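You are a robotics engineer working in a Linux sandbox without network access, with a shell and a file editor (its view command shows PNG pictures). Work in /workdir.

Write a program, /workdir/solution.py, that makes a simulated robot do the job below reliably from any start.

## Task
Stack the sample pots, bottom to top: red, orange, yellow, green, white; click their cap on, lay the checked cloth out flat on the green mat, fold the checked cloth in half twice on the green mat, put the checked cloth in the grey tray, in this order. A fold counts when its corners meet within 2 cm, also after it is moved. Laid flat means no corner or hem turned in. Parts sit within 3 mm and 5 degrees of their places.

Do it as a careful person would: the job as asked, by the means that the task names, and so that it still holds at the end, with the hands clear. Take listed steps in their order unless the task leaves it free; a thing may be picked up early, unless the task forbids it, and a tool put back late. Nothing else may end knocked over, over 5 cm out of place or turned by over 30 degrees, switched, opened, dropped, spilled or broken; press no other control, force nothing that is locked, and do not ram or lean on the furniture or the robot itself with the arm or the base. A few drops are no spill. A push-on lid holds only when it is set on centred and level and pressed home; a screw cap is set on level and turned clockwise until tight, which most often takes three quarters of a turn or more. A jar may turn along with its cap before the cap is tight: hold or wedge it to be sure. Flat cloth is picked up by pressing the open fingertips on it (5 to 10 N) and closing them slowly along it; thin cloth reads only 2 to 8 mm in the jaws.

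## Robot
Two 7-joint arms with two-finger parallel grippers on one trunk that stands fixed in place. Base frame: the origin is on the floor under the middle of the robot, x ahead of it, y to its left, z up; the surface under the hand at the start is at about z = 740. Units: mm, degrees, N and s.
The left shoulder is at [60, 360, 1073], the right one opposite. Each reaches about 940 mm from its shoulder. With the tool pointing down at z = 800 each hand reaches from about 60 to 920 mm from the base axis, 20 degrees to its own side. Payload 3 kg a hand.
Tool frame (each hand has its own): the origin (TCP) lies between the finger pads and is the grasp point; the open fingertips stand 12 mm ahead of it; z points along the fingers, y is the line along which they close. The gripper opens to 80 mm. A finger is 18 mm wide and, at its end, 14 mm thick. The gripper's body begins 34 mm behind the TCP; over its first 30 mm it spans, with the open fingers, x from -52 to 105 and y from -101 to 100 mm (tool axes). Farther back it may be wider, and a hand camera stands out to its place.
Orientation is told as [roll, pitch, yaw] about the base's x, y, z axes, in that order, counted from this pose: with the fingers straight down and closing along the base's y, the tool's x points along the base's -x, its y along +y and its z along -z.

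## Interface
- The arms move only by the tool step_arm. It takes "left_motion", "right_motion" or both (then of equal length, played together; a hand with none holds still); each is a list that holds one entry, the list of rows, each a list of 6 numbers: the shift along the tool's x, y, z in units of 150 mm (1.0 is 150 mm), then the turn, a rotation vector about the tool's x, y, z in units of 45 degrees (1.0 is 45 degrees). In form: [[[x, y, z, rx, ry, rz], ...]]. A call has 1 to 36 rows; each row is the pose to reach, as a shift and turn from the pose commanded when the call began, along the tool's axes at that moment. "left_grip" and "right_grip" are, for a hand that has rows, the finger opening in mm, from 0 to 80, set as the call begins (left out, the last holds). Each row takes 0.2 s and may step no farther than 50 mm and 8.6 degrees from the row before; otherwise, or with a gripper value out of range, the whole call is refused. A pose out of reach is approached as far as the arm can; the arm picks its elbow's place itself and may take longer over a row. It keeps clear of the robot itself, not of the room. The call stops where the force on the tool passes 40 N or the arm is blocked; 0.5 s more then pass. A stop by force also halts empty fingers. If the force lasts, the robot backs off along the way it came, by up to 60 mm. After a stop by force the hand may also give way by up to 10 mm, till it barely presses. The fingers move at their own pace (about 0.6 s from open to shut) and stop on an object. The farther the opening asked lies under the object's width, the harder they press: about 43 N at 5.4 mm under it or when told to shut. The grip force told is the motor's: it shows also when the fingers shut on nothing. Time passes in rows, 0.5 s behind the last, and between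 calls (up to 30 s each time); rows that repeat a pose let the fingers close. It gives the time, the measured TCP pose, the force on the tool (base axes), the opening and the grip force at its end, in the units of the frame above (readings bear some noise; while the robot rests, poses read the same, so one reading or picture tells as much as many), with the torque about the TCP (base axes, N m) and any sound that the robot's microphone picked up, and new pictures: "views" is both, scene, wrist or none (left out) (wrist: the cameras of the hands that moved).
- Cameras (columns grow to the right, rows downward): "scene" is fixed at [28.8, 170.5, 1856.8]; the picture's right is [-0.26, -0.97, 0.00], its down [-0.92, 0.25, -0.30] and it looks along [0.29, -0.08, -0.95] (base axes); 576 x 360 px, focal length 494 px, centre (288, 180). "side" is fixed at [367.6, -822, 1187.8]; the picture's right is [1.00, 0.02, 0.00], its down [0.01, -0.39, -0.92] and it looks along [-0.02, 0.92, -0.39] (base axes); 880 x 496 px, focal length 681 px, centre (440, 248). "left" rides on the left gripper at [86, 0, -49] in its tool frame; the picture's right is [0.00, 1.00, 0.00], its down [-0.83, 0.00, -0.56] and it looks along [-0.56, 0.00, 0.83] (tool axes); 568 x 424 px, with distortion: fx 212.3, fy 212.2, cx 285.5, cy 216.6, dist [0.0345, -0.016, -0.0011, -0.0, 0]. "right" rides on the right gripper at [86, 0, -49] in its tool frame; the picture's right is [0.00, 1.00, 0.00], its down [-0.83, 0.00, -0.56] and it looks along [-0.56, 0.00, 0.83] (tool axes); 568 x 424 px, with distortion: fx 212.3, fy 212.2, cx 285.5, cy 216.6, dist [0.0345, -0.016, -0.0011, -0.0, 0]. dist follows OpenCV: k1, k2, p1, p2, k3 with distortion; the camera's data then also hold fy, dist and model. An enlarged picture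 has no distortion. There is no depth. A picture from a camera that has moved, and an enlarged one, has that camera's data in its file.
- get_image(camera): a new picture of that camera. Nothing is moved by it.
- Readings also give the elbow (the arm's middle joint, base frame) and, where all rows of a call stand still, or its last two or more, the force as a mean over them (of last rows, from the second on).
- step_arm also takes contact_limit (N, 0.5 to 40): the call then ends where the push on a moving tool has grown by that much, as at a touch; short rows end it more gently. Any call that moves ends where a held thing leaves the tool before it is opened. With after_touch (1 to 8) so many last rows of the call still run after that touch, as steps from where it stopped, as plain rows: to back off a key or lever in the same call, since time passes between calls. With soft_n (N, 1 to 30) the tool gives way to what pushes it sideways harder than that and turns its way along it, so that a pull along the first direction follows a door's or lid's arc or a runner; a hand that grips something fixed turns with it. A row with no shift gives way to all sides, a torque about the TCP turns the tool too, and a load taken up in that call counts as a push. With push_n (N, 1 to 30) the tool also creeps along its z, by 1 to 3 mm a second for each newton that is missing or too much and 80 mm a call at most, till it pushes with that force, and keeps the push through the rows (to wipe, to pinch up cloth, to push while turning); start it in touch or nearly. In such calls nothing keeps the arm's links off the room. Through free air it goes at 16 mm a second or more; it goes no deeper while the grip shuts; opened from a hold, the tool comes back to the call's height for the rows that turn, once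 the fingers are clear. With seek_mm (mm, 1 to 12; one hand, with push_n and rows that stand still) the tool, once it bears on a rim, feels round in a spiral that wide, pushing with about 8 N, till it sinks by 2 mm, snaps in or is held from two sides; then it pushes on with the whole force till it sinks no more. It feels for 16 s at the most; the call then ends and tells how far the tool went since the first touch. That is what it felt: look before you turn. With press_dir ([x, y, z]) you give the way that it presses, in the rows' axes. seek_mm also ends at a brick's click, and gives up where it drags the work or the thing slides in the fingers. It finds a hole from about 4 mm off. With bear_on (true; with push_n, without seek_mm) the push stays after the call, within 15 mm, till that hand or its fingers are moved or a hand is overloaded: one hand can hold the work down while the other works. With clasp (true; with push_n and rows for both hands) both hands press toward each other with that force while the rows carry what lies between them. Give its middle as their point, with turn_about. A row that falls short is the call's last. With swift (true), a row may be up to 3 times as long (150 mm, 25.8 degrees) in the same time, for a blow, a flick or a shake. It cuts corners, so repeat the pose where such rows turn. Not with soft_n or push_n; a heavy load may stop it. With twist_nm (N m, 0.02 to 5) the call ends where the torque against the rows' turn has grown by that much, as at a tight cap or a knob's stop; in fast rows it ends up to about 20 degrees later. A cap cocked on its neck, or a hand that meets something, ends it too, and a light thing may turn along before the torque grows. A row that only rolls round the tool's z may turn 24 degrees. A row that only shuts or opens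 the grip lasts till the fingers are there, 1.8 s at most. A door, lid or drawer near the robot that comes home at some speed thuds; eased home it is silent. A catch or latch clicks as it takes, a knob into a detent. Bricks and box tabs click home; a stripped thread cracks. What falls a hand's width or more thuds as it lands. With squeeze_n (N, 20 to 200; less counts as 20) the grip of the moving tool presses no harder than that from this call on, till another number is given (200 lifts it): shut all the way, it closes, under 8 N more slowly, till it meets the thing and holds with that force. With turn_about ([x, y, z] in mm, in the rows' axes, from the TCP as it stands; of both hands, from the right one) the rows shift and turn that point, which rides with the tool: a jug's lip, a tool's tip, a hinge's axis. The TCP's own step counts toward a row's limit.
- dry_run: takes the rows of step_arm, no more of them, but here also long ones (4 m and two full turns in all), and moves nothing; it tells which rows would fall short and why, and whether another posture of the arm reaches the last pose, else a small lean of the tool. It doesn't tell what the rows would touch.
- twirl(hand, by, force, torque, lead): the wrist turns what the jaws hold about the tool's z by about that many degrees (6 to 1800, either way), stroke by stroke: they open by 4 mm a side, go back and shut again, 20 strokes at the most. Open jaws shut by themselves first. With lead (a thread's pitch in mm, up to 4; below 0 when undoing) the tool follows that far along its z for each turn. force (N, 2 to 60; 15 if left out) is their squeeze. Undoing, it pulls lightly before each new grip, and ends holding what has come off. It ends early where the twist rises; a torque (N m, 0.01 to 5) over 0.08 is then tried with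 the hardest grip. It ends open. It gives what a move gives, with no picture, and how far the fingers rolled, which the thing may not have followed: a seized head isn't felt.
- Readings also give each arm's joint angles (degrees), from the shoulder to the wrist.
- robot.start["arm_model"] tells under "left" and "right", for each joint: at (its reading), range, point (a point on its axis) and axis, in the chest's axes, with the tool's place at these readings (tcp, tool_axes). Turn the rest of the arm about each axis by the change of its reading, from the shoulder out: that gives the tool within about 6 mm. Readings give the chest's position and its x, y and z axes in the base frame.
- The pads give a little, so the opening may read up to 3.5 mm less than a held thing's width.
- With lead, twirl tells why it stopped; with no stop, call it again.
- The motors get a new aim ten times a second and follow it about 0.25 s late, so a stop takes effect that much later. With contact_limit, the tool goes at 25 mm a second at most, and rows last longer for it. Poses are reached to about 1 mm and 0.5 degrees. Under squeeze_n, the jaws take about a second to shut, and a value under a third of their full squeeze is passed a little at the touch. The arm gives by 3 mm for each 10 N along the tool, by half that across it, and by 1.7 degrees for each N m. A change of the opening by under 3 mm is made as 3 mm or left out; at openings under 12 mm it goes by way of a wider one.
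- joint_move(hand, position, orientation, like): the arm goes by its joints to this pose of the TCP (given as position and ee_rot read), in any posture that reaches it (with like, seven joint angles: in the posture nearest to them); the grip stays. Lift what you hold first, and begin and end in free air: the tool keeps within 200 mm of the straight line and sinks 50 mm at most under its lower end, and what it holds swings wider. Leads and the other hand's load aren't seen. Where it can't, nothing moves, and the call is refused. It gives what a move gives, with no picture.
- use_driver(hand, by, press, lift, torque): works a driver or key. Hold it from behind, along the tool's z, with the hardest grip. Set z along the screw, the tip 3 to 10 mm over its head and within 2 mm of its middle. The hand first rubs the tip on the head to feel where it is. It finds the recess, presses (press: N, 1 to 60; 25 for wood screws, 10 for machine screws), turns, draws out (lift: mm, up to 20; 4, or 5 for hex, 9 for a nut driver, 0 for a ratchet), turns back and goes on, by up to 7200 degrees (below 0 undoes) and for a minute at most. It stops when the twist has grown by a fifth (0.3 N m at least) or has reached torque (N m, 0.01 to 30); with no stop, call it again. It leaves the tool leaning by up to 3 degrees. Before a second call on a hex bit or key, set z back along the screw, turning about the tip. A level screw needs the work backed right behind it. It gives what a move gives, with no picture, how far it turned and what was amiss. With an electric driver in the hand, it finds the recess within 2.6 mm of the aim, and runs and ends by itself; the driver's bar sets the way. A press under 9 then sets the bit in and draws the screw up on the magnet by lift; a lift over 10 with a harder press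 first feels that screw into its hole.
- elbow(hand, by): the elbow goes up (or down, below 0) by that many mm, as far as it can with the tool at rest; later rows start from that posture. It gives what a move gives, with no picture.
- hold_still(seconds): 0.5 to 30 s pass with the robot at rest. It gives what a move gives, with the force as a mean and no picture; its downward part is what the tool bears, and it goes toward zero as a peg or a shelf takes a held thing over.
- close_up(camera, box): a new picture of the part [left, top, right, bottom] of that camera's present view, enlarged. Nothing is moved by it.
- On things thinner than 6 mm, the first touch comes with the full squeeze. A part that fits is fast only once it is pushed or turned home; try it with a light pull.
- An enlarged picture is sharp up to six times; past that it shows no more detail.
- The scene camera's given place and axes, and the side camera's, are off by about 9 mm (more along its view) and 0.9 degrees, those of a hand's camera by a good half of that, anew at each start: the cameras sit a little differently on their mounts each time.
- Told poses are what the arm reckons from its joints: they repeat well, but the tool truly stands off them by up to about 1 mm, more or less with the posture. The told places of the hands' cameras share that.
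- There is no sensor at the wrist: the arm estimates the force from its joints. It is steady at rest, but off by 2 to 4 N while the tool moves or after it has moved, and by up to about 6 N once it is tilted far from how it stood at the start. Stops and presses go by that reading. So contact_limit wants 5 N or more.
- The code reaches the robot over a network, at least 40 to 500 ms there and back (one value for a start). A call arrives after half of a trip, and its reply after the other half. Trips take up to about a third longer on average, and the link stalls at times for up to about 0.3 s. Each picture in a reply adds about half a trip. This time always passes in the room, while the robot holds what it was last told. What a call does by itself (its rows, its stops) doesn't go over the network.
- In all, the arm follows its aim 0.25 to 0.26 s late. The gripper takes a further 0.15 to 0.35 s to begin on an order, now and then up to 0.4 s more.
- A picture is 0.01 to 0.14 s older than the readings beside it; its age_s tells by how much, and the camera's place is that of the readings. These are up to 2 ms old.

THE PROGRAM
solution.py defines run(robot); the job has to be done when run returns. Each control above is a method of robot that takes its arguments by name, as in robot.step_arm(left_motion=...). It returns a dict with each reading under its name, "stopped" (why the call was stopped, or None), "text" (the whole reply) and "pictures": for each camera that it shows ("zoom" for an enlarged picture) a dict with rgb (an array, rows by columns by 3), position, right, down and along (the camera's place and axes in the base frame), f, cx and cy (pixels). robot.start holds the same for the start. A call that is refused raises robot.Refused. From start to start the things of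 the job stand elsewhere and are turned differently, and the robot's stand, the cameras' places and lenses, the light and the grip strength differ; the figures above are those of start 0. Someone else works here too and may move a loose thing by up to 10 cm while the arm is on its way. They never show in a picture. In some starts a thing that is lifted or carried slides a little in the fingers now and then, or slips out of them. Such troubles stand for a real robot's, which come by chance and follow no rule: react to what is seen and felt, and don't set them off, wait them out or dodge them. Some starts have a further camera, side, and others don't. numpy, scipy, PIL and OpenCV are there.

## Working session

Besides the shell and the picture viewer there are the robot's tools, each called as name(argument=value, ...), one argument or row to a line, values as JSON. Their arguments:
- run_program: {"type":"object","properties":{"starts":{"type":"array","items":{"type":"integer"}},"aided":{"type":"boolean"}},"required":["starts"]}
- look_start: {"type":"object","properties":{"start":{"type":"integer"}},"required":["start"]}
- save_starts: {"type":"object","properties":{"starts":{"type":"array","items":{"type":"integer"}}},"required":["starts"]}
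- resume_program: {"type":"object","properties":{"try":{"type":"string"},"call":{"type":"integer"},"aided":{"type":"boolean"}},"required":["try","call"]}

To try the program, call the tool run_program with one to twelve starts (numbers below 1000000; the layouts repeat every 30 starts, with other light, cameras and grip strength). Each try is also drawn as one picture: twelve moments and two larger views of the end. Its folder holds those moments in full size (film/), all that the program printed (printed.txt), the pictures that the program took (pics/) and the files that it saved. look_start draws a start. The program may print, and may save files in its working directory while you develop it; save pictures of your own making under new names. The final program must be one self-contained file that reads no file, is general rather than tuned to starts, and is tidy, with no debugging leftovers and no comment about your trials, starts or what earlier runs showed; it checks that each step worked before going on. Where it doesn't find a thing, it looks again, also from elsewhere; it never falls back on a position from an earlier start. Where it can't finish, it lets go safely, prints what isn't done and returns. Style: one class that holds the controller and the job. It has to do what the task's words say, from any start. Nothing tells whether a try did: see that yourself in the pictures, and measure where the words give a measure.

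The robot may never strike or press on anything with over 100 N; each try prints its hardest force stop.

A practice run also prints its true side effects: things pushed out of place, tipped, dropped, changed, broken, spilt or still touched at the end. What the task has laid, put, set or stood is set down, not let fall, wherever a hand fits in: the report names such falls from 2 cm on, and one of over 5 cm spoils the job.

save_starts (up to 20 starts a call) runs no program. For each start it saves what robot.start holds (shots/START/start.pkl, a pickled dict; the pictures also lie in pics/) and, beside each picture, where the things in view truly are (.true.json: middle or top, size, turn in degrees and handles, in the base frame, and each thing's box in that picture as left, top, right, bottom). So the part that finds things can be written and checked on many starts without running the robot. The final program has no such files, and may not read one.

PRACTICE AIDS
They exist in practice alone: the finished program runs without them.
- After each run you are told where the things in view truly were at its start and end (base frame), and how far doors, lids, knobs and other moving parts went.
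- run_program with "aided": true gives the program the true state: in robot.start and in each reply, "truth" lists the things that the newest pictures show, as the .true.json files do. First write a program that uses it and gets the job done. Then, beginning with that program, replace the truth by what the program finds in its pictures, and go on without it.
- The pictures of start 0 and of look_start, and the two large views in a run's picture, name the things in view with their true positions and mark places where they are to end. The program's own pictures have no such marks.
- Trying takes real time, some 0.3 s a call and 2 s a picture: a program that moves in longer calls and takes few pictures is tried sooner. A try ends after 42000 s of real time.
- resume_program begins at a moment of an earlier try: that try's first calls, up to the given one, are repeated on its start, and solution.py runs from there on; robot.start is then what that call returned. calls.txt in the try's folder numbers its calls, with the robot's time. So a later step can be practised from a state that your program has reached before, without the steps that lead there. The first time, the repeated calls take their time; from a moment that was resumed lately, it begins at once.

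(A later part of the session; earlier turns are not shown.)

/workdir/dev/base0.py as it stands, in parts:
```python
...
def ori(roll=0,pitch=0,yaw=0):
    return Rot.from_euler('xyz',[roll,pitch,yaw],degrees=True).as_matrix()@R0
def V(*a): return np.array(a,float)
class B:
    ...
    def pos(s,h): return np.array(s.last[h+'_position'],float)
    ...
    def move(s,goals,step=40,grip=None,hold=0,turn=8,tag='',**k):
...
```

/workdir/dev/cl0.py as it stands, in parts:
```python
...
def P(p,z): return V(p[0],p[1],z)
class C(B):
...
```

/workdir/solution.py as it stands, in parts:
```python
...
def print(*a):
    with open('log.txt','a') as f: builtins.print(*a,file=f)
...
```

```bash
cd /workdir; grep -h ^J runs/010*/log.txt | sed 's/, / /g'
```

```text
J 1 560 [-3 36 -1 122 1 22 -5] touch:752.5,-0.1 press:752.4,4.7 shut:752.5,-1.1 STOP40 push:752.2,4.7 pushshut:752.2,6.2
J 1 500 [-4 30 -1 134 1 16 -6] touch:752.5,0.6 press:752.4,5.8 shut:752.3,4.4 push:752.5,5.8 pushshut:752.4,5.4
J 1 460 [-4 27 0 142 1 12 -6] touch:752.4,-1.2 press:752.3,4.4 shut:752.3,-2.4 STOP40 push:752.5,7.2 pushshut:752.6,-0.5 STOP40
J 1 430 [-5 24 0 147 2 9 -7] touch:752.3,-0.3 press:752.2,5.2 shut:752.3,-1.9 STOP40 push:752.5,0.3 STOP40 pushshut:752.4,5.4
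J 1 400 [-6 22 0 152 2 6 -8] touch:753.9,0.3 press:753.7,1.0 shut:753.6,7.8 push:753.8,4.0 pushshut:754.0,4.5
J 1 380 [-6 21 0 156 2 4 -8] touch:754.2,-0.2 press:753.9,1.2 shut:753.9,9.3 push:753.8,1.1 pushshut:754.1,0.2
J 1 360 [-8 20 2 159 2 2 -9] touch:753.9,0.2 press:753.6,1.5 shut:753.6,2.6 STOP53 push:753.7,2.0 STOP49 pushshut:753.9,0.1 STOP48
J 1 340 [-9 19 2 162 1 -1 -8] touch:754.2,0.0 press:754.0,2.9 shut:754.0,0.9 push:754.9,-1.0 STOP55 pushshut:753.9,2.9
J 1 310 [-7 18 1 167 2 -5 -9] touch:752.3,-0.6 press:752.2,4.5 shut:752.4,-1.8 STOP60 push:752.2,-1.4 STOP40 pushshut:752.2,7.5
J 1 280 [-11 21 20 161 84 -7 -77] touch:752.3,0.4 press:752.3,11.9 shut:752.4,1.3 STOP42 push:752.3,0.3 pushshut:752.3,7.9
J 2 560 [-3 44 -1 101 -1 60 -3] touch:755.4,0.1 press:755.4,4.6 shut:755.5,3.7 push:755.4,6.0 pushshut:755.5,6.4
J 2 500 [-3 36 -1 116 -1 53 -3] touch:755.4,-1.0 press:755.4,4.4 shut:755.3,4.0 push:755.3,6.5 pushshut:755.3,4.9
J 2 460 [-3 32 -2 124 -1 48 -3] touch:755.4,-0.3 press:755.3,5.5 shut:755.4,5.6 push:755.3,8.6 pushshut:755.3,8.0
J 2 430 [-3 29 -2 130 -2 45 -3] touch:755.2,-1.1 press:755.2,4.8 shut:755.3,5.2 push:755.2,4.4 pushshut:755.2,8.1
J 2 400 [-3 26 -2 136 -2 42 -3] touch:755.4,-1.7 press:755.3,4.5 shut:755.3,2.5 push:755.4,7.0 pushshut:755.4,4.4
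J 2 380 [-3 24 -2 140 -2 40 -3] touch:755.2,-1.4 press:755.2,5.0 shut:755.2,4.8 push:755.0,4.3 pushshut:755.1,7.7
J 2 360 [-3 22 -2 144 -2 39 -4] touch:756.8,0.8 press:756.6,2.1 shut:756.5,6.8 push:756.3,4.8 pushshut:756.5,5.5
J 2 340 [-3 20 -3 148 -2 37 -4] touch:756.8,1.3 press:756.3,2.7 shut:756.7,7.0 push:756.6,5.9 pushshut:756.7,4.2
J 2 310 [-3 18 -3 153 -3 34 -3] touch:755.3,-2.0 press:755.3,4.7 shut:755.4,4.0 push:755.1,8.0 pushshut:755.2,4.7
J 2 280 [-3 16 -3 158 -4 31 -3] touch:755.2,-1.3 press:755.1,6.0 shut:755.1,6.1 push:755.1,5.1 pushshut:754.9,4.6
J 0 560 [-8 36 4 122 -6 22 -90] touch:752.7,0.7 press:752.5,5.9 shut:752.5,6.1 push:752.4,5.5 pushshut:752.4,4.5
J 0 500 [-10 30 4 134 -7 16 -90] touch:752.7,1.8 press:752.7,6.2 shut:752.5,6.6 push:752.7,4.7 pushshut:752.4,7.6
J 0 460 [-11 26 4 142 -8 12 -89] touch:752.4,1.4 press:752.4,6.3 shut:752.4,0.6 STOP40 push:752.5,5.1 pushshut:753.0,-0.3 STOP40
J 0 430 [-11 24 4 147 -10 8 -88] touch:752.7,0.3 press:752.6,5.1 shut:752.4,7.1 push:752.5,4.5 pushshut:752.5,5.6
J 0 400 [-11 22 3 152 -12 6 -87] touch:752.7,1.3 press:752.6,6.5 shut:752.6,7.1 push:752.5,5.1 pushshut:752.5,0.8 STOP50
J 0 380 [-11 21 2 156 -14 3 -86] touch:752.6,0.8 press:752.4,5.7 shut:752.6,6.7 push:752.3,4.2 pushshut:752.4,6.0
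J 0 360 [-11 20 1 158 -16 1 -84] touch:752.4,1.6 press:752.3,7.6 shut:752.4,0.2 STOP46 push:752.4,2.6 pushshut:752.4,6.5
J 0 340 [-10 19 -1 162 -19 -1 -82] touch:752.3,1.2 press:752.3,6.9 shut:752.4,0.8 STOP56 push:752.5,3.8 pushshut:752.4,5.6
J 0 310 [-8 18 -6 166 -24 -4 -80] touch:752.4,1.6 press:752.4,8.4 shut:754.1,1.4 STOP53 push:752.3,7.3 pushshut:752.3,8.3
J 0 280 [-22 20 -4 160 -87 -1 -29] touch:752.5,3.7 press:752.5,14.0 shut:754.1,1.4 STOP49 push:752.3,4.3 pushshut:752.3,6.5
```

```bash
cd /workdir && ls && ls dev runs && cat dev/v0.py dev/base0.py dev/cl0.py
```

```text
dev
pics
runs
shots
solution.py
start0
summ.py
dev:
base0.py
cl0.py
lg.sh
mont.py
t1.py
t2.py
v0.py

runs:
002_start0
003_start0
004_start0
005_start1
005_start13
005_start3
005_start7
006_start7
007_start7
008_start7
009_start8
010_start10
010_start15
010_start3
import cv2
import numpy as np
from scipy import ndimage, optimize
from scipy.spatial.transform import Rotation

FINGER_LINE = 0.24

def axes_of(picture):
    return np.array([picture["right"], picture["down"], picture["along"]], float).T

def lens_of(picture):
    matrix = np.array([[picture["f"], 0, picture["cx"] - 0.5],
                       [0, picture.get("fy", picture["f"]), picture["cy"] - 0.5],
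                       [0, 0, 1.0]])
    return matrix, np.asarray(picture.get("dist", np.zeros(5)), float)

def remounted(picture, mount):
    axes = axes_of(picture)
    right, down, along = (axes @ Rotation.from_rotvec(mount[3:], degrees=True).as_matrix()).T
    return dict(picture, position=picture["position"] + axes @ mount[:3], right=right, down=down, along=along)

def project(picture, points):
    local = (np.asarray(points, float) - picture["position"]) @ axes_of(picture)
    depth = np.maximum(local[..., 2], 1.0)
    x, y = local[..., 0] / depth, local[..., 1] / depth
    matrix, (k1, k2, p1, p2, k3) = lens_of(picture)
    r2 = np.minimum(x * x + y * y, 3.0)
    radial = 1 + r2 * (k1 + r2 * (k2 + r2 * k3))
    u = matrix[0, 0] * (x * radial + 2 * p1 * x * y + p2 * (r2 + 2 * x * x)) + matrix[0, 2]
    v = matrix[1, 1] * (y * radial + 2 * p2 * x * y + p1 * (r2 + 2 * y * y)) + matrix[1, 2]
    rows, cols = picture["rgb"].shape[:2]
    seen = (local[..., 2] > 1) & (u >= 0) & (u <= cols - 1) & (v >= 0) & (v <= rows - 1) & (y < FINGER_LINE)
    return np.stack([u, v], -1), seen

def local_rays(picture, pixels):
    flat = cv2.undistortPoints(np.asarray(pixels, float).reshape(-1, 1, 2), *lens_of(picture))[:, 0]
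    return np.c_[flat, np.ones(len(flat))]

def on_plane(picture, rays, height):
    ways = rays @ axes_of(picture).T
    return (picture["position"] + ways * ((height - picture["position"][2]) / np.minimum(ways[:, 2:], -1e-3)))[:, :2]

def top_view(picture, low, high, height, cell=1.0):
    x, y = np.meshgrid(np.arange(low[0], high[0], cell), np.arange(low[1], high[1], cell), indexing="ij")
    pixels, seen = project(picture, np.stack([x, y, np.full_like(x, height)], -1))
    return cv2.remap(picture["rgb"], pixels.astype(np.float32), None, cv2.INTER_LINEAR), seen

def tints(rgb, blur=1.0):
    light = np.log(cv2.GaussianBlur(rgb.astype(np.float32), (0, 0), blur) + 6)
    return light[..., 0] - light[..., 1], light[..., 2] - light[..., 1]

def disc(radius):
    return cv2.getStructuringElement(cv2.MORPH_ELLIPSE, (2 * radius + 1,) * 2)

def mat_coloured(rgb):
    red, blue = tints(rgb, 2.0)
    return (red < -0.08) & (blue < -0.03)

def grid_points(picture):
    """Pixels on the thin pale lines of the mat."""
    grey = np.log(picture["rgb"].astype(np.float32).sum(2) + 20)
    d = {o: ndimage.gaussian_filter(grey, 1.3, order=o) for o in ((0, 1), (1, 0), (0, 2), (2, 0), (1, 1))}
    angle = 0.5 * np.arctan2(-2 * d[1, 1], d[2, 0] - d[0, 2])
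    nx, ny = np.cos(angle), np.sin(angle)
    curve = d[0, 2] * nx * nx + 2 * d[1, 1] * nx * ny + d[2, 0] * ny * ny
    shift = -(d[0, 1] * nx + d[1, 0] * ny) / np.minimum(curve, -1e-6)
    inside = cv2.erode(mat_coloured(picture["rgb"]).astype(np.uint8), disc(4)) > 0
    v, u = np.nonzero(inside & (curve < -0.022) & (np.abs(shift) < 0.55))
    normals = np.c_[nx[v, u], ny[v, u]]
    return np.c_[u, v] + normals * shift[v, u][:, None], normals
import numpy as np, cv2, pickle, time
from scipy.spatial.transform import Rotation as Rot
R0=np.diag([-1.,1.,-1.])
def ori(roll=0,pitch=0,yaw=0):
    return Rot.from_euler('xyz',[roll,pitch,yaw],degrees=True).as_matrix()@R0
def V(*a): return np.array(a,float)
class B:
    def __init__(s,robot):
        s.r=robot; s.last=robot.start; s.n=0; s.truth={}
        s.cmd={h:(s.pos(h),s.rot(h)) for h in('left','right')}
        s.note(robot.start)
    def note(s,o):
        for t in o.get('truth',[]) or []:
            s.truth[t['name']+('_top' if 'top' in t else '')]=t
    def pos(s,h): return np.array(s.last[h+'_position'],float)
    def rot(s,h): return ori(*s.last[h+'_ee_rot'])
    def call(s,name,**k):
        o=getattr(s.r,name)(**k)
        if 'left_position' in o: s.last=o
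        s.note(o)
        return o
    def extra(s,o):
        return [l for l in o['text'].split('\n') if not l.startswith(('left_','right_','time_s','chest','left joints','right joints'))]
    def move(s,goals,step=40,grip=None,hold=0,turn=8,tag='',**k):
        goals={h:(g if isinstance(g,list) else [g]) for h,g in goals.items()}
        cur={h:s.cmd[h] for h in goals}; rows={h:[] for h in goals}
        for i in range(len(next(iter(goals.values())))):
            nx={h:(np.array(g[i][0],float) if g[i][0] is not None else cur[h][0],g[i][1] if g[i][1] is not None else cur[h][1]) for h,g in goals.items()}
            w={h:Rot.from_matrix(cur[h][1].T@nx[h][1]).as_rotvec() for h in goals}
            n=max(1,*[int(np.ceil(max(np.linalg.norm(nx[h][0]-cur[h][0])/step,np.degrees(np.linalg.norm(w[h]))/turn)-1e-6)) for h in goals])
            for h in goals:
                for t in np.arange(1,n+1)/n:
                    rows[h].append((cur[h][0]*(1-t)+nx[h][0]*t,cur[h][1]@Rot.from_rotvec(w[h]*t).as_matrix()))
            cur=nx
        for h in goals: rows[h]+=[rows[h][-1]]*hold
        N=len(next(iter(rows.values())))
        for a0 in range(0,N,36):
            a={}
            for h in goals:
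                p0,Q=s.cmd[h]
                a[h+'_motion']=[[list(map(float,np.r_[Q.T@(p-p0)/150,Rot.from_matrix(Q.T@R).as_rotvec(degrees=True)/45])) for p,R in rows[h][a0:a0+36]]]
                if grip is not None: a[h+'_grip']=grip[h] if isinstance(grip,dict) else grip
            o=s.call('step_arm',**a,**k)
            for h in goals:
                s.cmd[h]=rows[h][a0:a0+36][-1]
                if o['stopped'] or 'push_n' in k or 'soft_n' in k or np.linalg.norm(s.pos(h)-s.cmd[h][0])>1.2:
                    ang=np.degrees(Rot.from_matrix(s.cmd[h][1].T@s.rot(h)).magnitude())
                    s.cmd[h]=(s.pos(h),s.cmd[h][1] if ang<0.7 else s.rot(h))
            print(tag,o['time_s'],*[f"{h[0]} {o[h+'_position']} e{np.round(s.pos(h)-rows[h][a0:a0+36][-1][0],1)} {o[h+'_ee_rot']} F{o[h+'_force']} o{o[h+'_opening']} g{o[h+'_gripper_force']}" for h in goals],*s.extra(o))
            if o['stopped']: break
        return o
    def save(s,name,o):
        pickle.dump(o,open(f'{s.n:02d}_{name}.pkl','wb')); s.n+=1
import builtins
def print(*a):
    with open('log.txt','a') as f: builtins.print(*a,file=f)
def tilted(yaw,lean_dir=None,lean=0):
    R=ori(0,0,yaw)
    if lean:
        d=np.r_[lean_dir[:2],0]/np.linalg.norm(lean_dir[:2])
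        R=Rot.from_rotvec(np.cross([0,0,-1],d)*lean,degrees=True).as_matrix()@R
    return R
def unit(v): return v/np.linalg.norm(v)
def P(p,z): return V(p[0],p[1],z)
class C(B):
    my=395
    def cl(s,tag=''):
        t=s.truth['checked cloth']; c=np.array(t['own_corners']); print('   cloth',tag,c.astype(int).tolist(),t['lies_open'],t['top_z'],np.linalg.norm(c-np.roll(c,-1,0),axis=1).round()); return c
    def press(s,g,opening=36,depth=2.0):
        s.move({h:[(V(*s.cmd[h][0][:2],max(860,s.cmd[h][0][2])),None),(V(*p[:2],860),R),(V(*p[:2],766),R)] for h,(p,R) in g.items()},grip=opening)
        for h,(p,R) in g.items():
            s.move({h:(V(*p[:2],744),R)},contact_limit=6,step=3)
        s.move({h:(s.pos(h)-V(0,0,depth),None) for h in g},tag='press')
    def pinch(s,g,opening=36,depth=2.0,**k):
        s.press(g,opening,depth)
        s.move({h:(None,None) for h in g},grip=0,tag='shut',**k)
    def shot(s,name,cam,box=None):
        o=s.call('close_up',camera=cam,box=box) if box else s.call('get_image',camera=cam)
        cv2.imwrite(f'{s.n:02d}_{name}.png',list(o['pictures'].values())[0]['rgb'][...,::-1]); s.n+=1
    def top(s,name):
        my=s.my
        s.move({h:[(V(*s.cmd[h][0][:2],max(860,s.cmd[h][0][2])),None),g] for h,g in(('left',([500,my,1130],ori(0,20,0))),('right',([450,my-400,1000],ori())))})
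        p=s.call('close_up',camera='left',box=[115,20,455,275])['pictures']['zoom']
        im,seen=top_view(p,(250,my-310),(750,my+310),740)
        cv2.imwrite(f'{s.n:02d}_{name}.png',im[...,::-1]); s.n+=1
        return s.cl(name)
```

```bash
cd /workdir && cat dev/t2.py && cat dev/lg.sh dev/mont.py && sed -n '/^def run/,$p' solution.py
```

```text
import sys,glob,pickle,time; sys.path.insert(0,'dev')
from v0 import *
def calib(pics,z0,centre):
    data=[]
    for h,p in pics:
        px,n=grid_points(p)
        r=local_rays(p,px); a=on_plane(p,r,z0); t=on_plane(p,local_rays(p,px+n[:,::-1]*[1,-1]),z0)-a
        t/=np.linalg.norm(t,axis=1)[:,None]
        ok=(np.abs(a-centre)<[205,270]).all(1)&(np.abs(t).min(1)<0.2)&(np.linalg.norm(a-p['position'][:2],axis=1)<1.3*(p['position'][2]-z0))
        i=np.nonzero(ok)[0]; i=i[::max(1,len(i)//500)]
        data.append((h,p,r[i],np.abs(t[i]).argmin(1)))
    def res(x):
        out=[]
        for h,p,r,f in data:
            a=on_plane(remounted(p,x[6*h:6*h+6]),r,z0+x[16])-centre
            c,s=np.cos(np.radians(x[14])),np.sin(np.radians(x[14]))
            a=a@np.array([[c,-s],[s,c]])-x[12:14]
            P=50+x[15]
            out.append((a[np.arange(len(f)),f]+P/2)%P-P/2)
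        return np.concatenate(out+[x[:12]*np.tile([.1,.1,.1,1,1,1],2)])
    x=np.zeros(17); F=np.concatenate([d[3] for d in data]); r=res(x)[:-12]
    for k in(0,1): x[12+k]=np.angle(np.exp(2j*np.pi*r[F==k]/50).sum())*50/2/np.pi
    for sc in(5,0.7): x=optimize.least_squares(res,x,loss='cauchy',f_scale=sc).x
    return x,np.median(np.abs(res(x))),[len(d[3]) for d in data]
np.set_printoptions(precision=2,suppress=True,linewidth=200)
for s,my in((1,295),(3,195),(7,395),(13,295)):
    pics=[]
    for f in sorted(glob.glob(f'runs/005_start{s}/*cal*.pkl')):
        o=pickle.load(open(f,'rb')); h=int('calR' in f); pics.append((h,o['pictures'][['left','right'][h]]))
    t=time.time(); print(s,*calib(pics,740,np.array([498,my])),time.time()-t)
    print('   ',*calib(pics[1:4]+pics[4:7],740,np.array([498,my])))
sed -e 's/ e\[[^]]*\]//g; s/stopped in row [0-9]* (\([a-z]*\) hand): the force on the tool changed by as much.*/TOUCH \1/; s/stops so far[^N]*N//; s/\] \[[-0-9., ]*\] F/] F/g' "$@" | cut -c1-230
import sys
from PIL import Image, ImageDraw
def mont(files,out,cols=3,w=568,h=424):
    rows=(len(files)+cols-1)//cols
    M=Image.new('RGB',(w*cols,h*rows))
    for i,f in enumerate(files):
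        im=Image.open(f).convert('RGB'); s=min(w/im.width,h/im.height); im=im.resize((int(im.width*s),int(im.height*s)),Image.LANCZOS)
        ImageDraw.Draw(im).text((2,2),'/'.join(f.split('/')[-3:]).replace('runs/','').replace('pics/',''),fill=(255,255,0))
        M.paste(im,(w*(i%cols),h*(i//cols)))
    M.save(out)
if __name__=='__main__':
    cols,w,h=map(int,sys.argv[1].split(','))
    mont(sys.argv[2:],'/workdir/pics/m.png',cols,w,h)
def run(robot):
    b=C(robot); h='left'
    mode={5656:0,5130:1,5477:2}[round(robot.start['left_position'][0]*10)]
    def J(t):
        o=b.last; m=re.search(r'limit at (\d+)',o['stopped'] or '')
        return f"{t}:{o[h+'_position'][2]},{o[h+'_force'][2]}"+(f' STOP{m[1]}' if m else '')
    for r in (560,500,460,430,400,380,360,340,310,280):
        p=(60+r,400); R=[ori(0,0,-90),ori(0,0,0),ori(0,25,0)][mode]; L=[]
        b.move({h:[(P(b.cmd[h][0],max(800,b.cmd[h][0][2])),None),(P(p,800),R),(P(p,759),R)]},grip=30)
        b.move({h:(P(p,744),R)},contact_limit=5,step=1); L.append(J('touch'))
        b.move({h:(b.pos(h)-V(0,0,2),None)},step=1); L.append(J('press'))
        b.move({h:(None,None)},grip=0); L.append(J('shut'))
        b.move({h:(P(p,759),None)},grip=30)
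        b.move({h:(None,None)},hold=5,push_n=6); L.append(J('push'))
        b.move({h:(None,None)},hold=5,push_n=6,grip=0); L.append(J('pushshut'))
        print('J',mode,r,[round(a) for a in b.last[h+'_joint angles']],*L)
    b.move({h:(P(p,800),R)})
```

View /workdir/start0/pics/000_scene.png

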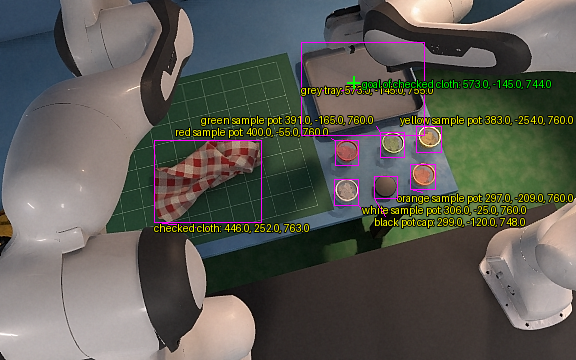

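```bash
cd /workdir && ls runs/008_start7 runs/008_start7/pics | head -80; tail -n 60 runs/008_start7/calls.txt | cut -c1-150; cat shots/0/*scene*.true.json 2>/dev/null | head -c 3500; ls shots/0 shots/0/pics
```

```text
runs/008_start7:
00_aR.png
01_aRup.png
02_aRdown.png
03_a.png
04_bR.png
05_bRup.png
06_bRdown.png
07_b.png
08_cR.png
09_cRup.png
10_cRdown.png
11_c.png
12_dR.png
13_dRup.png
14_dRdown.png
15_d.png
calls.txt
film
film.png
log.txt
pics
printed.txt
solution.py

runs/008_start7/pics:
098_zoom.json
098_zoom.png
102_zoom.json
102_zoom.png
104_zoom.json
104_zoom.png
108_zoom.json
108_zoom.png
116_zoom.json
116_zoom.png
120_zoom.json
120_zoom.png
122_zoom.json
122_zoom.png
127_zoom.json
127_zoom.png
135_zoom.json
135_zoom.png
138_zoom.json
138_zoom.png
141_zoom.json
141_zoom.png
145_zoom.json
145_zoom.png
153_zoom.json
153_zoom.png
156_zoom.json
156_zoom.png
159_zoom.json
159_zoom.png
163_zoom.json
163_zoom.png
68 201.0 s step_arm
69 202.3 s step_arm
70 204.2 s step_arm
71 204.6 s close_up
72 208.3 s step_arm
73 210.4 s step_arm
74 210.8 s close_up
75 218.9 s step_arm
76 219.3 s close_up
77 221.7 s step_arm
78 225.7 s step_arm
79 226.1 s close_up
80 232.6 s step_arm
81 234.8 s step_arm
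82 237.0 s step_arm
83 238.1 s step_arm
84 239.4 s step_arm
85 241.0 s step_arm
86 241.4 s close_up
87 245.3 s step_arm
88 247.6 s step_arm
89 248.0 s close_up
90 256.2 s step_arm
91 256.6 s close_up
92 258.3 s step_arm
93 260.0 s step_arm
94 263.3 s step_arm
95 263.7 s close_up
96 271.6 s step_arm
97 273.9 s step_arm
98 276.2 s step_arm
99 277.3 s step_arm
100 278.7 s step_arm
101 280.4 s step_arm
102 280.7 s close_up
103 285.4 s step_arm
104 288.2 s step_arm
105 288.6 s close_up
106 296.2 s step_arm
107 296.6 s close_up
108 298.3 s step_arm
109 300.0 s step_arm
110 304.6 s step_arm
111 305.0 s close_up
112 311.1 s step_arm
113 313.3 s step_arm
114 315.5 s step_arm
115 316.6 s step_arm
116 317.9 s step_arm
117 319.1 s step_arm
118 319.5 s close_up
119 323.5 s step_arm
120 327.3 s step_arm
121 327.7 s close_up
122 336.6 s step_arm
123 336.9 s close_up
124 338.2 s step_arm
125 340.2 s step_arm
126 343.6 s step_arm
127 344.1 s close_up
shots/0:
pics
start.pkl

shots/0/pics:
000_left.json
000_left.png
000_left.true.json
000_right.json
000_right.png
000_right.true.json
000_scene.json
000_scene.png
000_scene.true.json
000_side.json
000_side.png
000_side.true.json
```

```bash
cd /workdir && sed -n '/^def run/,$p' runs/008_start7/solution.py; grep cloth runs/008_start7/log.txt; python3 dev/mont.py 2,620,500 runs/008_start7/11_c.png runs/008_start7/15_d.png; python3 -c "
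import json
for t in json.load(open('shots/0/pics/000_side.true.json')) if isinstance(json.load(open('shots/0/pics/000_side.true.json')),list) else [json.load(open('shots/0/pics/000_side.true.json'))]: print(json.dumps(t)[:1500])
"; sed -n '/^def run/,$p' runs/005_start7/solution.py
```

```text
def run(robot):
    b=C(robot); T=b.truth; my=b.my; y0=my-45
    b.press({'left':(V(450,460),ori()),'right':(V(450,170),ori())},opening=40,depth=2)
    b.move({h:(b.cmd[h][0]+V(10,45,0),None) for h in H},step=10,tag='drag')
    for name,kind,ins,op,rel in (('a','diag',(6,6),36,'open'),('b','diag',(5,5),30,'slide'),('c','perp',(0,10),36,'slide'),('d','diag',(13,13),24,'press'),('e','perp',(0,10),30,'open')):
        y1=-135 if kind=='diag' else -90; y2=-45 if kind=='diag' else -90
        for att in range(3):
            c=b.cl(); i=np.argsort(c[:,0])[:2]; i=i[np.argsort(-c[i,1])]
            if np.linalg.norm(c[i[0]]-c[i[1]])<300: return
            inw={h:unit(V(1,-SG[h],0)) if kind=='diag' else V(1,0,0) for h in H}
            b.press({h:(c[k][:2]+V(ins[0],-ins[1]*SG[h])+inw[h][:2]*6*att,tilted(y1*SG[h],inw[h],1.0)) for h,k in zip(H,i)},opening=op,depth=3)
            b.move({h:(b.cmd[h][0]*V(1,1,0)+V(0,0,b.pos(h)[2]-2.5)+inw[h]*op/2,None) for h in H},step=10,tag='slack')
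            o=b.move({h:(None,None) for h in H},grip=0,tag='shut',squeeze_n=200); b.cl()
            if min(o['left_opening'],o['right_opening'])>0.7: break
            b.move({h:(None,None) for h in H},grip=op)
        b.shot(name+'R','right',[185,200,385,350])
        hang={h:tilted(-90*SG[h],V(-1,0),20) for h in H}
        w=185
        b.move({h:[(V(480,y0+SG[h]*w,950),ori(0,0,-90*SG[h])),(V(400,y0+SG[h]*w,1120),hang[h])] for h in H},step=35,tag='lift')
        o=b.move({h:(V(400,y0+SG[h]*225,1120),None) for h in H},step=3,contact_limit=6,tag='taut'); b.cl()
        w=(b.pos('left')[1]-b.pos('right')[1])/2-4
        b.shot(name+'Rup','right',[135,130,435,350])
        end={h:tilted(y2*SG[h]) for h in H}
        path=[(190,1120),(190,1020),(400,900),(560,800)]
        b.move({h:[(V(x,y0+SG[h]*w,z),hang[h]) for x,z in path]+[(V(640,y0+SG[h]*(w-2),757),end[h])] for h in H},step=30,tag='laid'); b.cl()
        b.shot(name+'Rdown','right',[135,130,435,350])
        out={h:unit(V(1,SG[h],0)) if kind=='diag' else V(1,0,0) for h in H}
        if rel=='press': b.move({h:(P(b.cmd[h][0],752),None) for h in H},tag='press')
        b.move({h:(None,None) for h in H},grip={'open':44,'slide':14,'press':30}[rel]); b.cl()
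        if rel=='slide': b.move({h:(b.cmd[h][0]+out[h]*25+V(0,0,6),None) for h in H},step=8)
        b.top(name)
   cloth  [[340, 143, 744], [618, 204, 762], [638, 551, 743], [339, 553, 741]] 0.9 769.0 [285. 348. 299. 410.]
   cloth  [[360, 163, 743], [618, 204, 762], [638, 551, 743], [358, 536, 741]] 0.87 769.0 [262. 348. 280. 373.]
   cloth  [[398, 156, 1106], [385, 186, 769], [418, 576, 798], [396, 545, 1105]] 0.06 1118.0 [339. 392. 309. 389.]
   cloth  [[637, 161, 743], [301, 165, 755], [312, 575, 741], [640, 538, 746]] 0.99 755.0 [336. 410. 330. 377.]
   cloth  [[630, 166, 741], [301, 165, 755], [312, 575, 741], [649, 547, 754]] 0.98 760.0 [329. 410. 338. 382.]
   cloth a [[645, 152, 742], [301, 165, 755], [312, 575, 741], [649, 547, 754]] 0.99 755.0 [344. 410. 338. 395.]
   cloth  [[645, 152, 742], [301, 165, 755], [312, 575, 741], [649, 547, 754]] 0.99 755.0 [344. 410. 338. 395.]
   cloth  [[645, 152, 742], [317, 182, 761], [329, 558, 743], [649, 547, 754]] 0.98 761.0 [330. 377. 320. 395.]
   cloth  [[381, 132, 777], [401, 152, 1124], [398, 548, 1106], [405, 530, 776]] 0.06 1124.0 [348. 396. 331. 399.]
   cloth  [[301, 139, 743], [641, 159, 765], [638, 545, 744], [302, 549, 747]] 0.98 765.0 [341. 387. 336. 410.]
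   cloth  [[302, 139, 743], [646, 157, 763], [641, 549, 743], [302, 549, 747]] 0.98 763.0 [345. 393. 339. 410.]
   cloth b [[302, 139, 743], [656, 147, 749], [646, 553, 750], [302, 549, 747]] 0.98 750.0 [354. 406. 344. 410.]
   cloth  [[302, 139, 743], [656, 147, 749], [646, 553, 750], [302, 549, 747]] 0.98 750.0 [354. 406. 344. 410.]
   cloth  [[320, 141, 740], [656, 147, 749], [652, 554, 750], [323, 546, 749]] 0.96 756.0 [336. 407. 329. 405.]
   cloth  [[390, 141, 1098], [395, 156, 759], [398, 563, 766], [401, 563, 1116]] 0.05 1116.0 [339. 407. 350. 423.]
   cloth  [[641, 150, 741], [294, 153, 741], [299, 567, 741], [640, 560, 757]] 0.98 757.0 [347. 414. 341. 410.]
   cloth  [[633, 147, 741], [294, 153, 741], [299, 567, 741], [645, 556, 759]] 0.98 759.0 [339. 414. 347. 410.]
   cloth c [[646, 149, 741], [294, 153, 741], [299, 567, 741], [653, 559, 749]] 0.99 749.0 [352. 414. 354. 410.]
   cloth  [[646, 149, 741], [294, 153, 741], [299, 567, 741], [653, 559, 749]] 0.99 749.0 [352. 414. 354. 410.]
   cloth  [[646, 149, 741], [309, 170, 741], [310, 555, 741], [653, 559, 749]] 0.97 750.0 [338. 385. 343. 410.]
   cloth  [[317, 119, 801], [386, 126, 1105], [374, 189, 743], [565, 267, 749]] 0.29 1114.0 [312. 368. 206. 293.]
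   cloth  [[370, 230, 753], [634, 141, 742], [317, 220, 741], [547, 232, 741]] 0.36 792.0 [279. 327. 230. 177.]
   cloth  [[370, 230, 751], [626, 150, 742], [317, 219, 741], [548, 231, 742]] 0.36 791.0 [268. 317. 231. 178.]
   cloth d [[370, 230, 751], [639, 141, 759], [317, 219, 741], [548, 231, 742]] 0.36 791.0 [283. 332. 231. 178.]
   cloth  [[370, 230, 751], [639, 141, 759], [317, 219, 741], [548, 231, 742]] 0.36 791.0 [283. 332. 231. 178.]
{"time_s": 0.0, "things": [{"name": "red sample pot", "centre": [400.0, -55.0, 760.0], "size": [52.0, 52.0, 40.0], "yaw": -60.0, "tilt": 0, "foot_top_z": [740.0, 780.0], "box": [461, 300, 502, 345]}, {"name": "orange sample pot", "centre": [297.0, -209.0, 760.0], "size": [52.0, 52.0, 40.0], "yaw": -106.0, "tilt": 0, "foot_top_z": [740.0, 780.0], "box": [365, 362, 414, 417]}, {"name": "yellow sample pot", "centre": [383.0, -254.0, 760.0], "size": [52.0, 52.0, 40.0], "yaw": -173.0, "tilt": 0, "foot_top_z": [740.0, 780.0], "box": [444, 387, 496, 448]}, {"name": "green sample pot", "centre": [391.0, -165.0, 760.0], "size": [52.0, 52.0, 40.0], "yaw": -12.0, "tilt": 0, "foot_top_z": [740.0, 780.0], "box": [453, 343, 499, 391]}, {"name": "white sample pot", "centre": [306.0, -25.0, 760.0], "size": [52.0, 52.0, 40.0], "yaw": -89.0, "tilt": 0, "foot_top_z": [740.0, 780.0], "box": [390, 289, 430, 332]}, {"name": "black pot cap", "centre": [299.0, -120.0, 748.0], "size": [52.0, 52.0, 17.0], "yaw": -164.0, "tilt": 0, "foot_top_z": [740.0, 757.0], "box": [376, 340, 420, 372]}, {"name": "checked cloth", "centre": [446.0, 252.0, 763.0], "corners": [[435.0, 149.0, 753.0], [489.0, 141.0, 741.0], [476.0, 400.0, 751.0], [349.0, 396.0, 741.0]], "top_z": 801.0, "own_corners": [[419.0, 197.0, 741.0], [489.0, 141.0, 741.0], [401.0, 228.0, 800.0], [364.0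, 399.0, 741.0]], "lies_open": 0.19, "box": [448, 197, 543, 274]}, {"name": "green mat", "top": [498.0, 295.0, 740.0], "size": [570.0, 440.0], "yaw"
def run(robot):
    b=C(robot); T=b.truth
    my=T['grey tray']['centre'][1]+440
    b.move({'left':([420,my+260,1050],ori())})
    for p,R in [([480,my-220,960],ori(0,10,30)),([450,my-180,900],ori(0,0,110)),([480,my-200,900],ori(0,0,-40)),([440,my-160,980],ori(0,30,45))]:
        b.save('calR',b.move({'right':(p,R)},views='wrist'))
    b.move({'right':([450,my-450,1050],ori())})
    for p,R in [([560,my,1000],ori(0,30,0)),([560,my+60,900],ori(0,0,70)),([560,my-30,900],ori(0,0,-90)),([560,my,900],ori(0,0,0))]:
        b.save('calL',b.move({'left':(p,R)},views='wrist'))
    b.top(my,'heap')
    c=b.cl(); m=V(*T['checked cloth']['centre'])
    u=(m-c[3])[:2]; u/=np.linalg.norm(u)
    b.pinch({'left':(c[3][:2]+20*u,ori(0,0,0))})
    b.move({'left':[(V(*b.cmd['left'][0][:2],900),None),(V(500,my-200,1290),ori())]},step=40,hold=3); b.cl('hung')
    b.move({'left':[(V(500,my-200,1250),None),(V(500,my+290,800),None)]},step=30); c=b.cl('laid')
    b.move({'right':([480,my-160,1000],ori(0,0,60))},grip=80)
    b.save('kite',b.call('close_up',camera='right',box=[100,0,470,280]))
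    u=(b.pos('left')-c[1])[:2]; u/=np.linalg.norm(u)
    b.pinch({'right':(c[1][:2]+22*u,ori(0,0,0))}); b.cl()
    y0=my-40
    b.move({'left':(V(420,y0+190,1040),None),'right':(V(420,y0-190,1040),None)},step=30,hold=2); b.cl('diag')
    b.move({'left':(V(420,y0+240,1040),None),'right':(V(420,y0-240,1040),None)},step=3,contact_limit=6,views='wrist'); b.cl('taut')
    w=(b.pos('left')[1]-b.pos('right')[1])/2-8
    b.move({'left':[(V(380,y0+w,1000),None),(V(620,y0+w,775),None)],'right':[(V(380,y0-w,1000),None),(V(620,y0-w,775),None)]},step=25); b.cl('tri')
    b.move({'left':(None,None),'right':(None,None)},grip=40)
    b.move({'right':[(b.pos('right')+V(0,0,100),None),([450,my-450,1050],ori())]})
    b.top(my,'tri'); c=b.cl()
    k=0 if c[0][0]<c[2][0] else 2
    m=V(*T['checked cloth']['centre'])
    def ins(i): 
        u=(m-c[i])[:2]; return c[i][:2]+22*u/np.linalg.norm(u)
    if k==0: b.pinch({'left':(ins(3),ori()),'right':(ins(0),ori())})
    else: b.pinch({'left':(ins(2),ori()),'right':(ins(1),ori())})
    b.move({'left':(V(400,y0+130,1120),None),'right':(V(400,y0-130,1120),None)},step=30,hold=2); b.cl('edge')
    b.move({'left':(V(400,y0+200,1120),None),'right':(V(400,y0-200,1120),None)},step=3,contact_limit=6,views='wrist'); b.cl('taut')
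    b.call('get_image',camera='side')
    w=(b.pos('left')[1]-b.pos('right')[1])/2-5
    b.move({'left':[(V(310,y0+w,1080),None),(V(650,y0+w,770),None)],'right':[(V(310,y0-w,1080),None),(V(650,y0-w,770),None)]},step=25,views='wrist'); b.cl('flat')
    b.move({'left':(None,None),'right':(None,None)},grip=40)
    b.move({'right':[(b.pos('right')+V(0,0,100),None),([450,my-450,1050],ori())]})
    b.top(my,'flat'); c=b.cl()
```

View /workdir/pics/m.png

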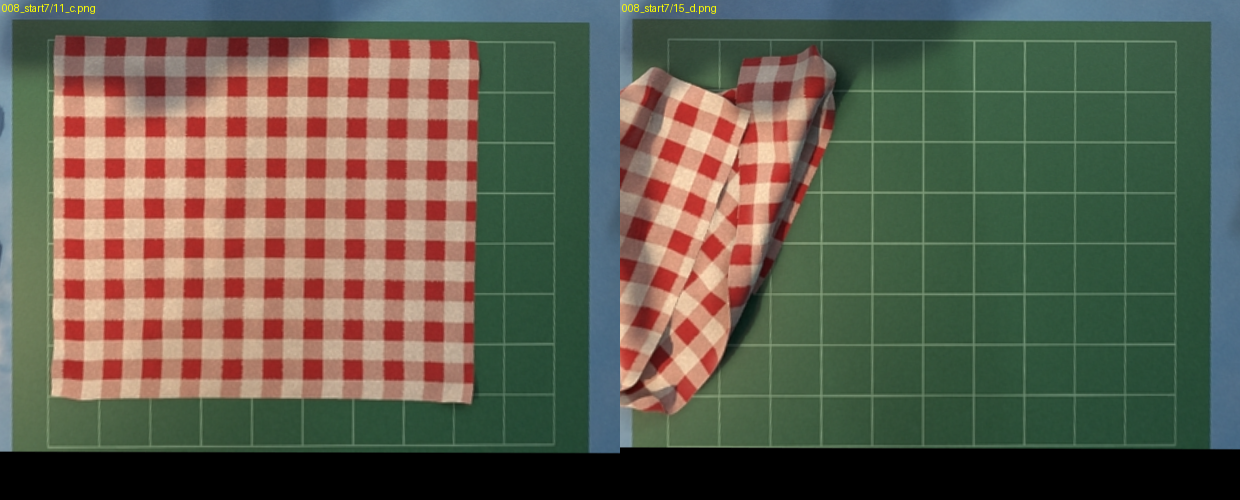

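```bash
cd /workdir && python3 - <<'E'
import pickle,json
m={}
for s in range(20):
    o=pickle.load(open(f'shots/{s}/start.pkl','rb'))
    m[round(o['left_position'][0]*10)]=s
    import glob
    my=None
    for f in glob.glob(f'shots/{s}/pics/*.true.json'):
        for t in json.load(open(f))['things']:
            if t['name']=='green mat': my=t['top'][1]
    print(s,my,'side' in o['pictures'],end=' | ')
open('dev/which.py','w').write(f"def which(robot): return {m}.get(round(robot.start['left_position'][0]*10))\n")
print(len(m))
E
cat dev/v0.py dev/base0.py dev/cl0.py dev/which.py > solution.py; cat >> solution.py <<'E'
import re
def run(robot):
    b=C(robot); h='left'
    mode={10:0,15:1,3:2,8:3,0:4,1:5}[which(robot)]
    def J(t):
        o=b.last; m=re.search(r'limit at (\d+)',o['stopped'] or '')
        return f"{t}:{o[h+'_position'][2]},{o[h+'_force'][2]}"+(f' STOP{m[1]}' if m else '')
    R=[ori(0,3,90),ori(0,7,90),ori(0,14,90),ori(4,0,90),ori(3,7,90),ori(0,0,90)][mode]
    for p in ((660,300),(630,350),(600,250),(600,420),(330,170),(320,230),(310,290),(320,380),(330,440)):
        L=[]
        b.move({h:[(P(b.cmd[h][0],max(860,b.cmd[h][0][2])),None),(P(p,860),R),(P(p,759),R)]},grip=30)
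        b.move({h:(P(p,744),R)},contact_limit=5,step=1); L.append(J('touch'))
        b.move({h:(b.pos(h)-V(0,0,2),None)},step=1); L.append(J('press'))
        b.move({h:(None,None)},grip=0); L.append(J('shut'))
        b.move({h:(P(p,759),None)},grip=30)
        b.move({h:(None,None)},hold=5,push_n=6); L.append(J('push'))
        b.move({h:(None,None)},hold=5,push_n=6,grip=0); L.append(J('pushshut'))
        print('J',mode,p,[round(a) for a in b.last[h+'_joint angles']],*L)
    b.move({h:(P(p,800),R)})
E
```

```text
0 295.0 True | 1 295.0 True | 2 295.0 True | 3 195.0 True | 4 295.0 True | 5 295.0 True | 6 295.0 True | 7 None True | 8 345.0 True | 9 None True | 10 195.0 True | 11 395.0 True | 12 295.0 True | 13 295.0 True | 14 295.0 True | 15 195.0 True | 16 295.0 True | 17 245.0 True | 18 295.0 True | 19 395.0 True | 20
```

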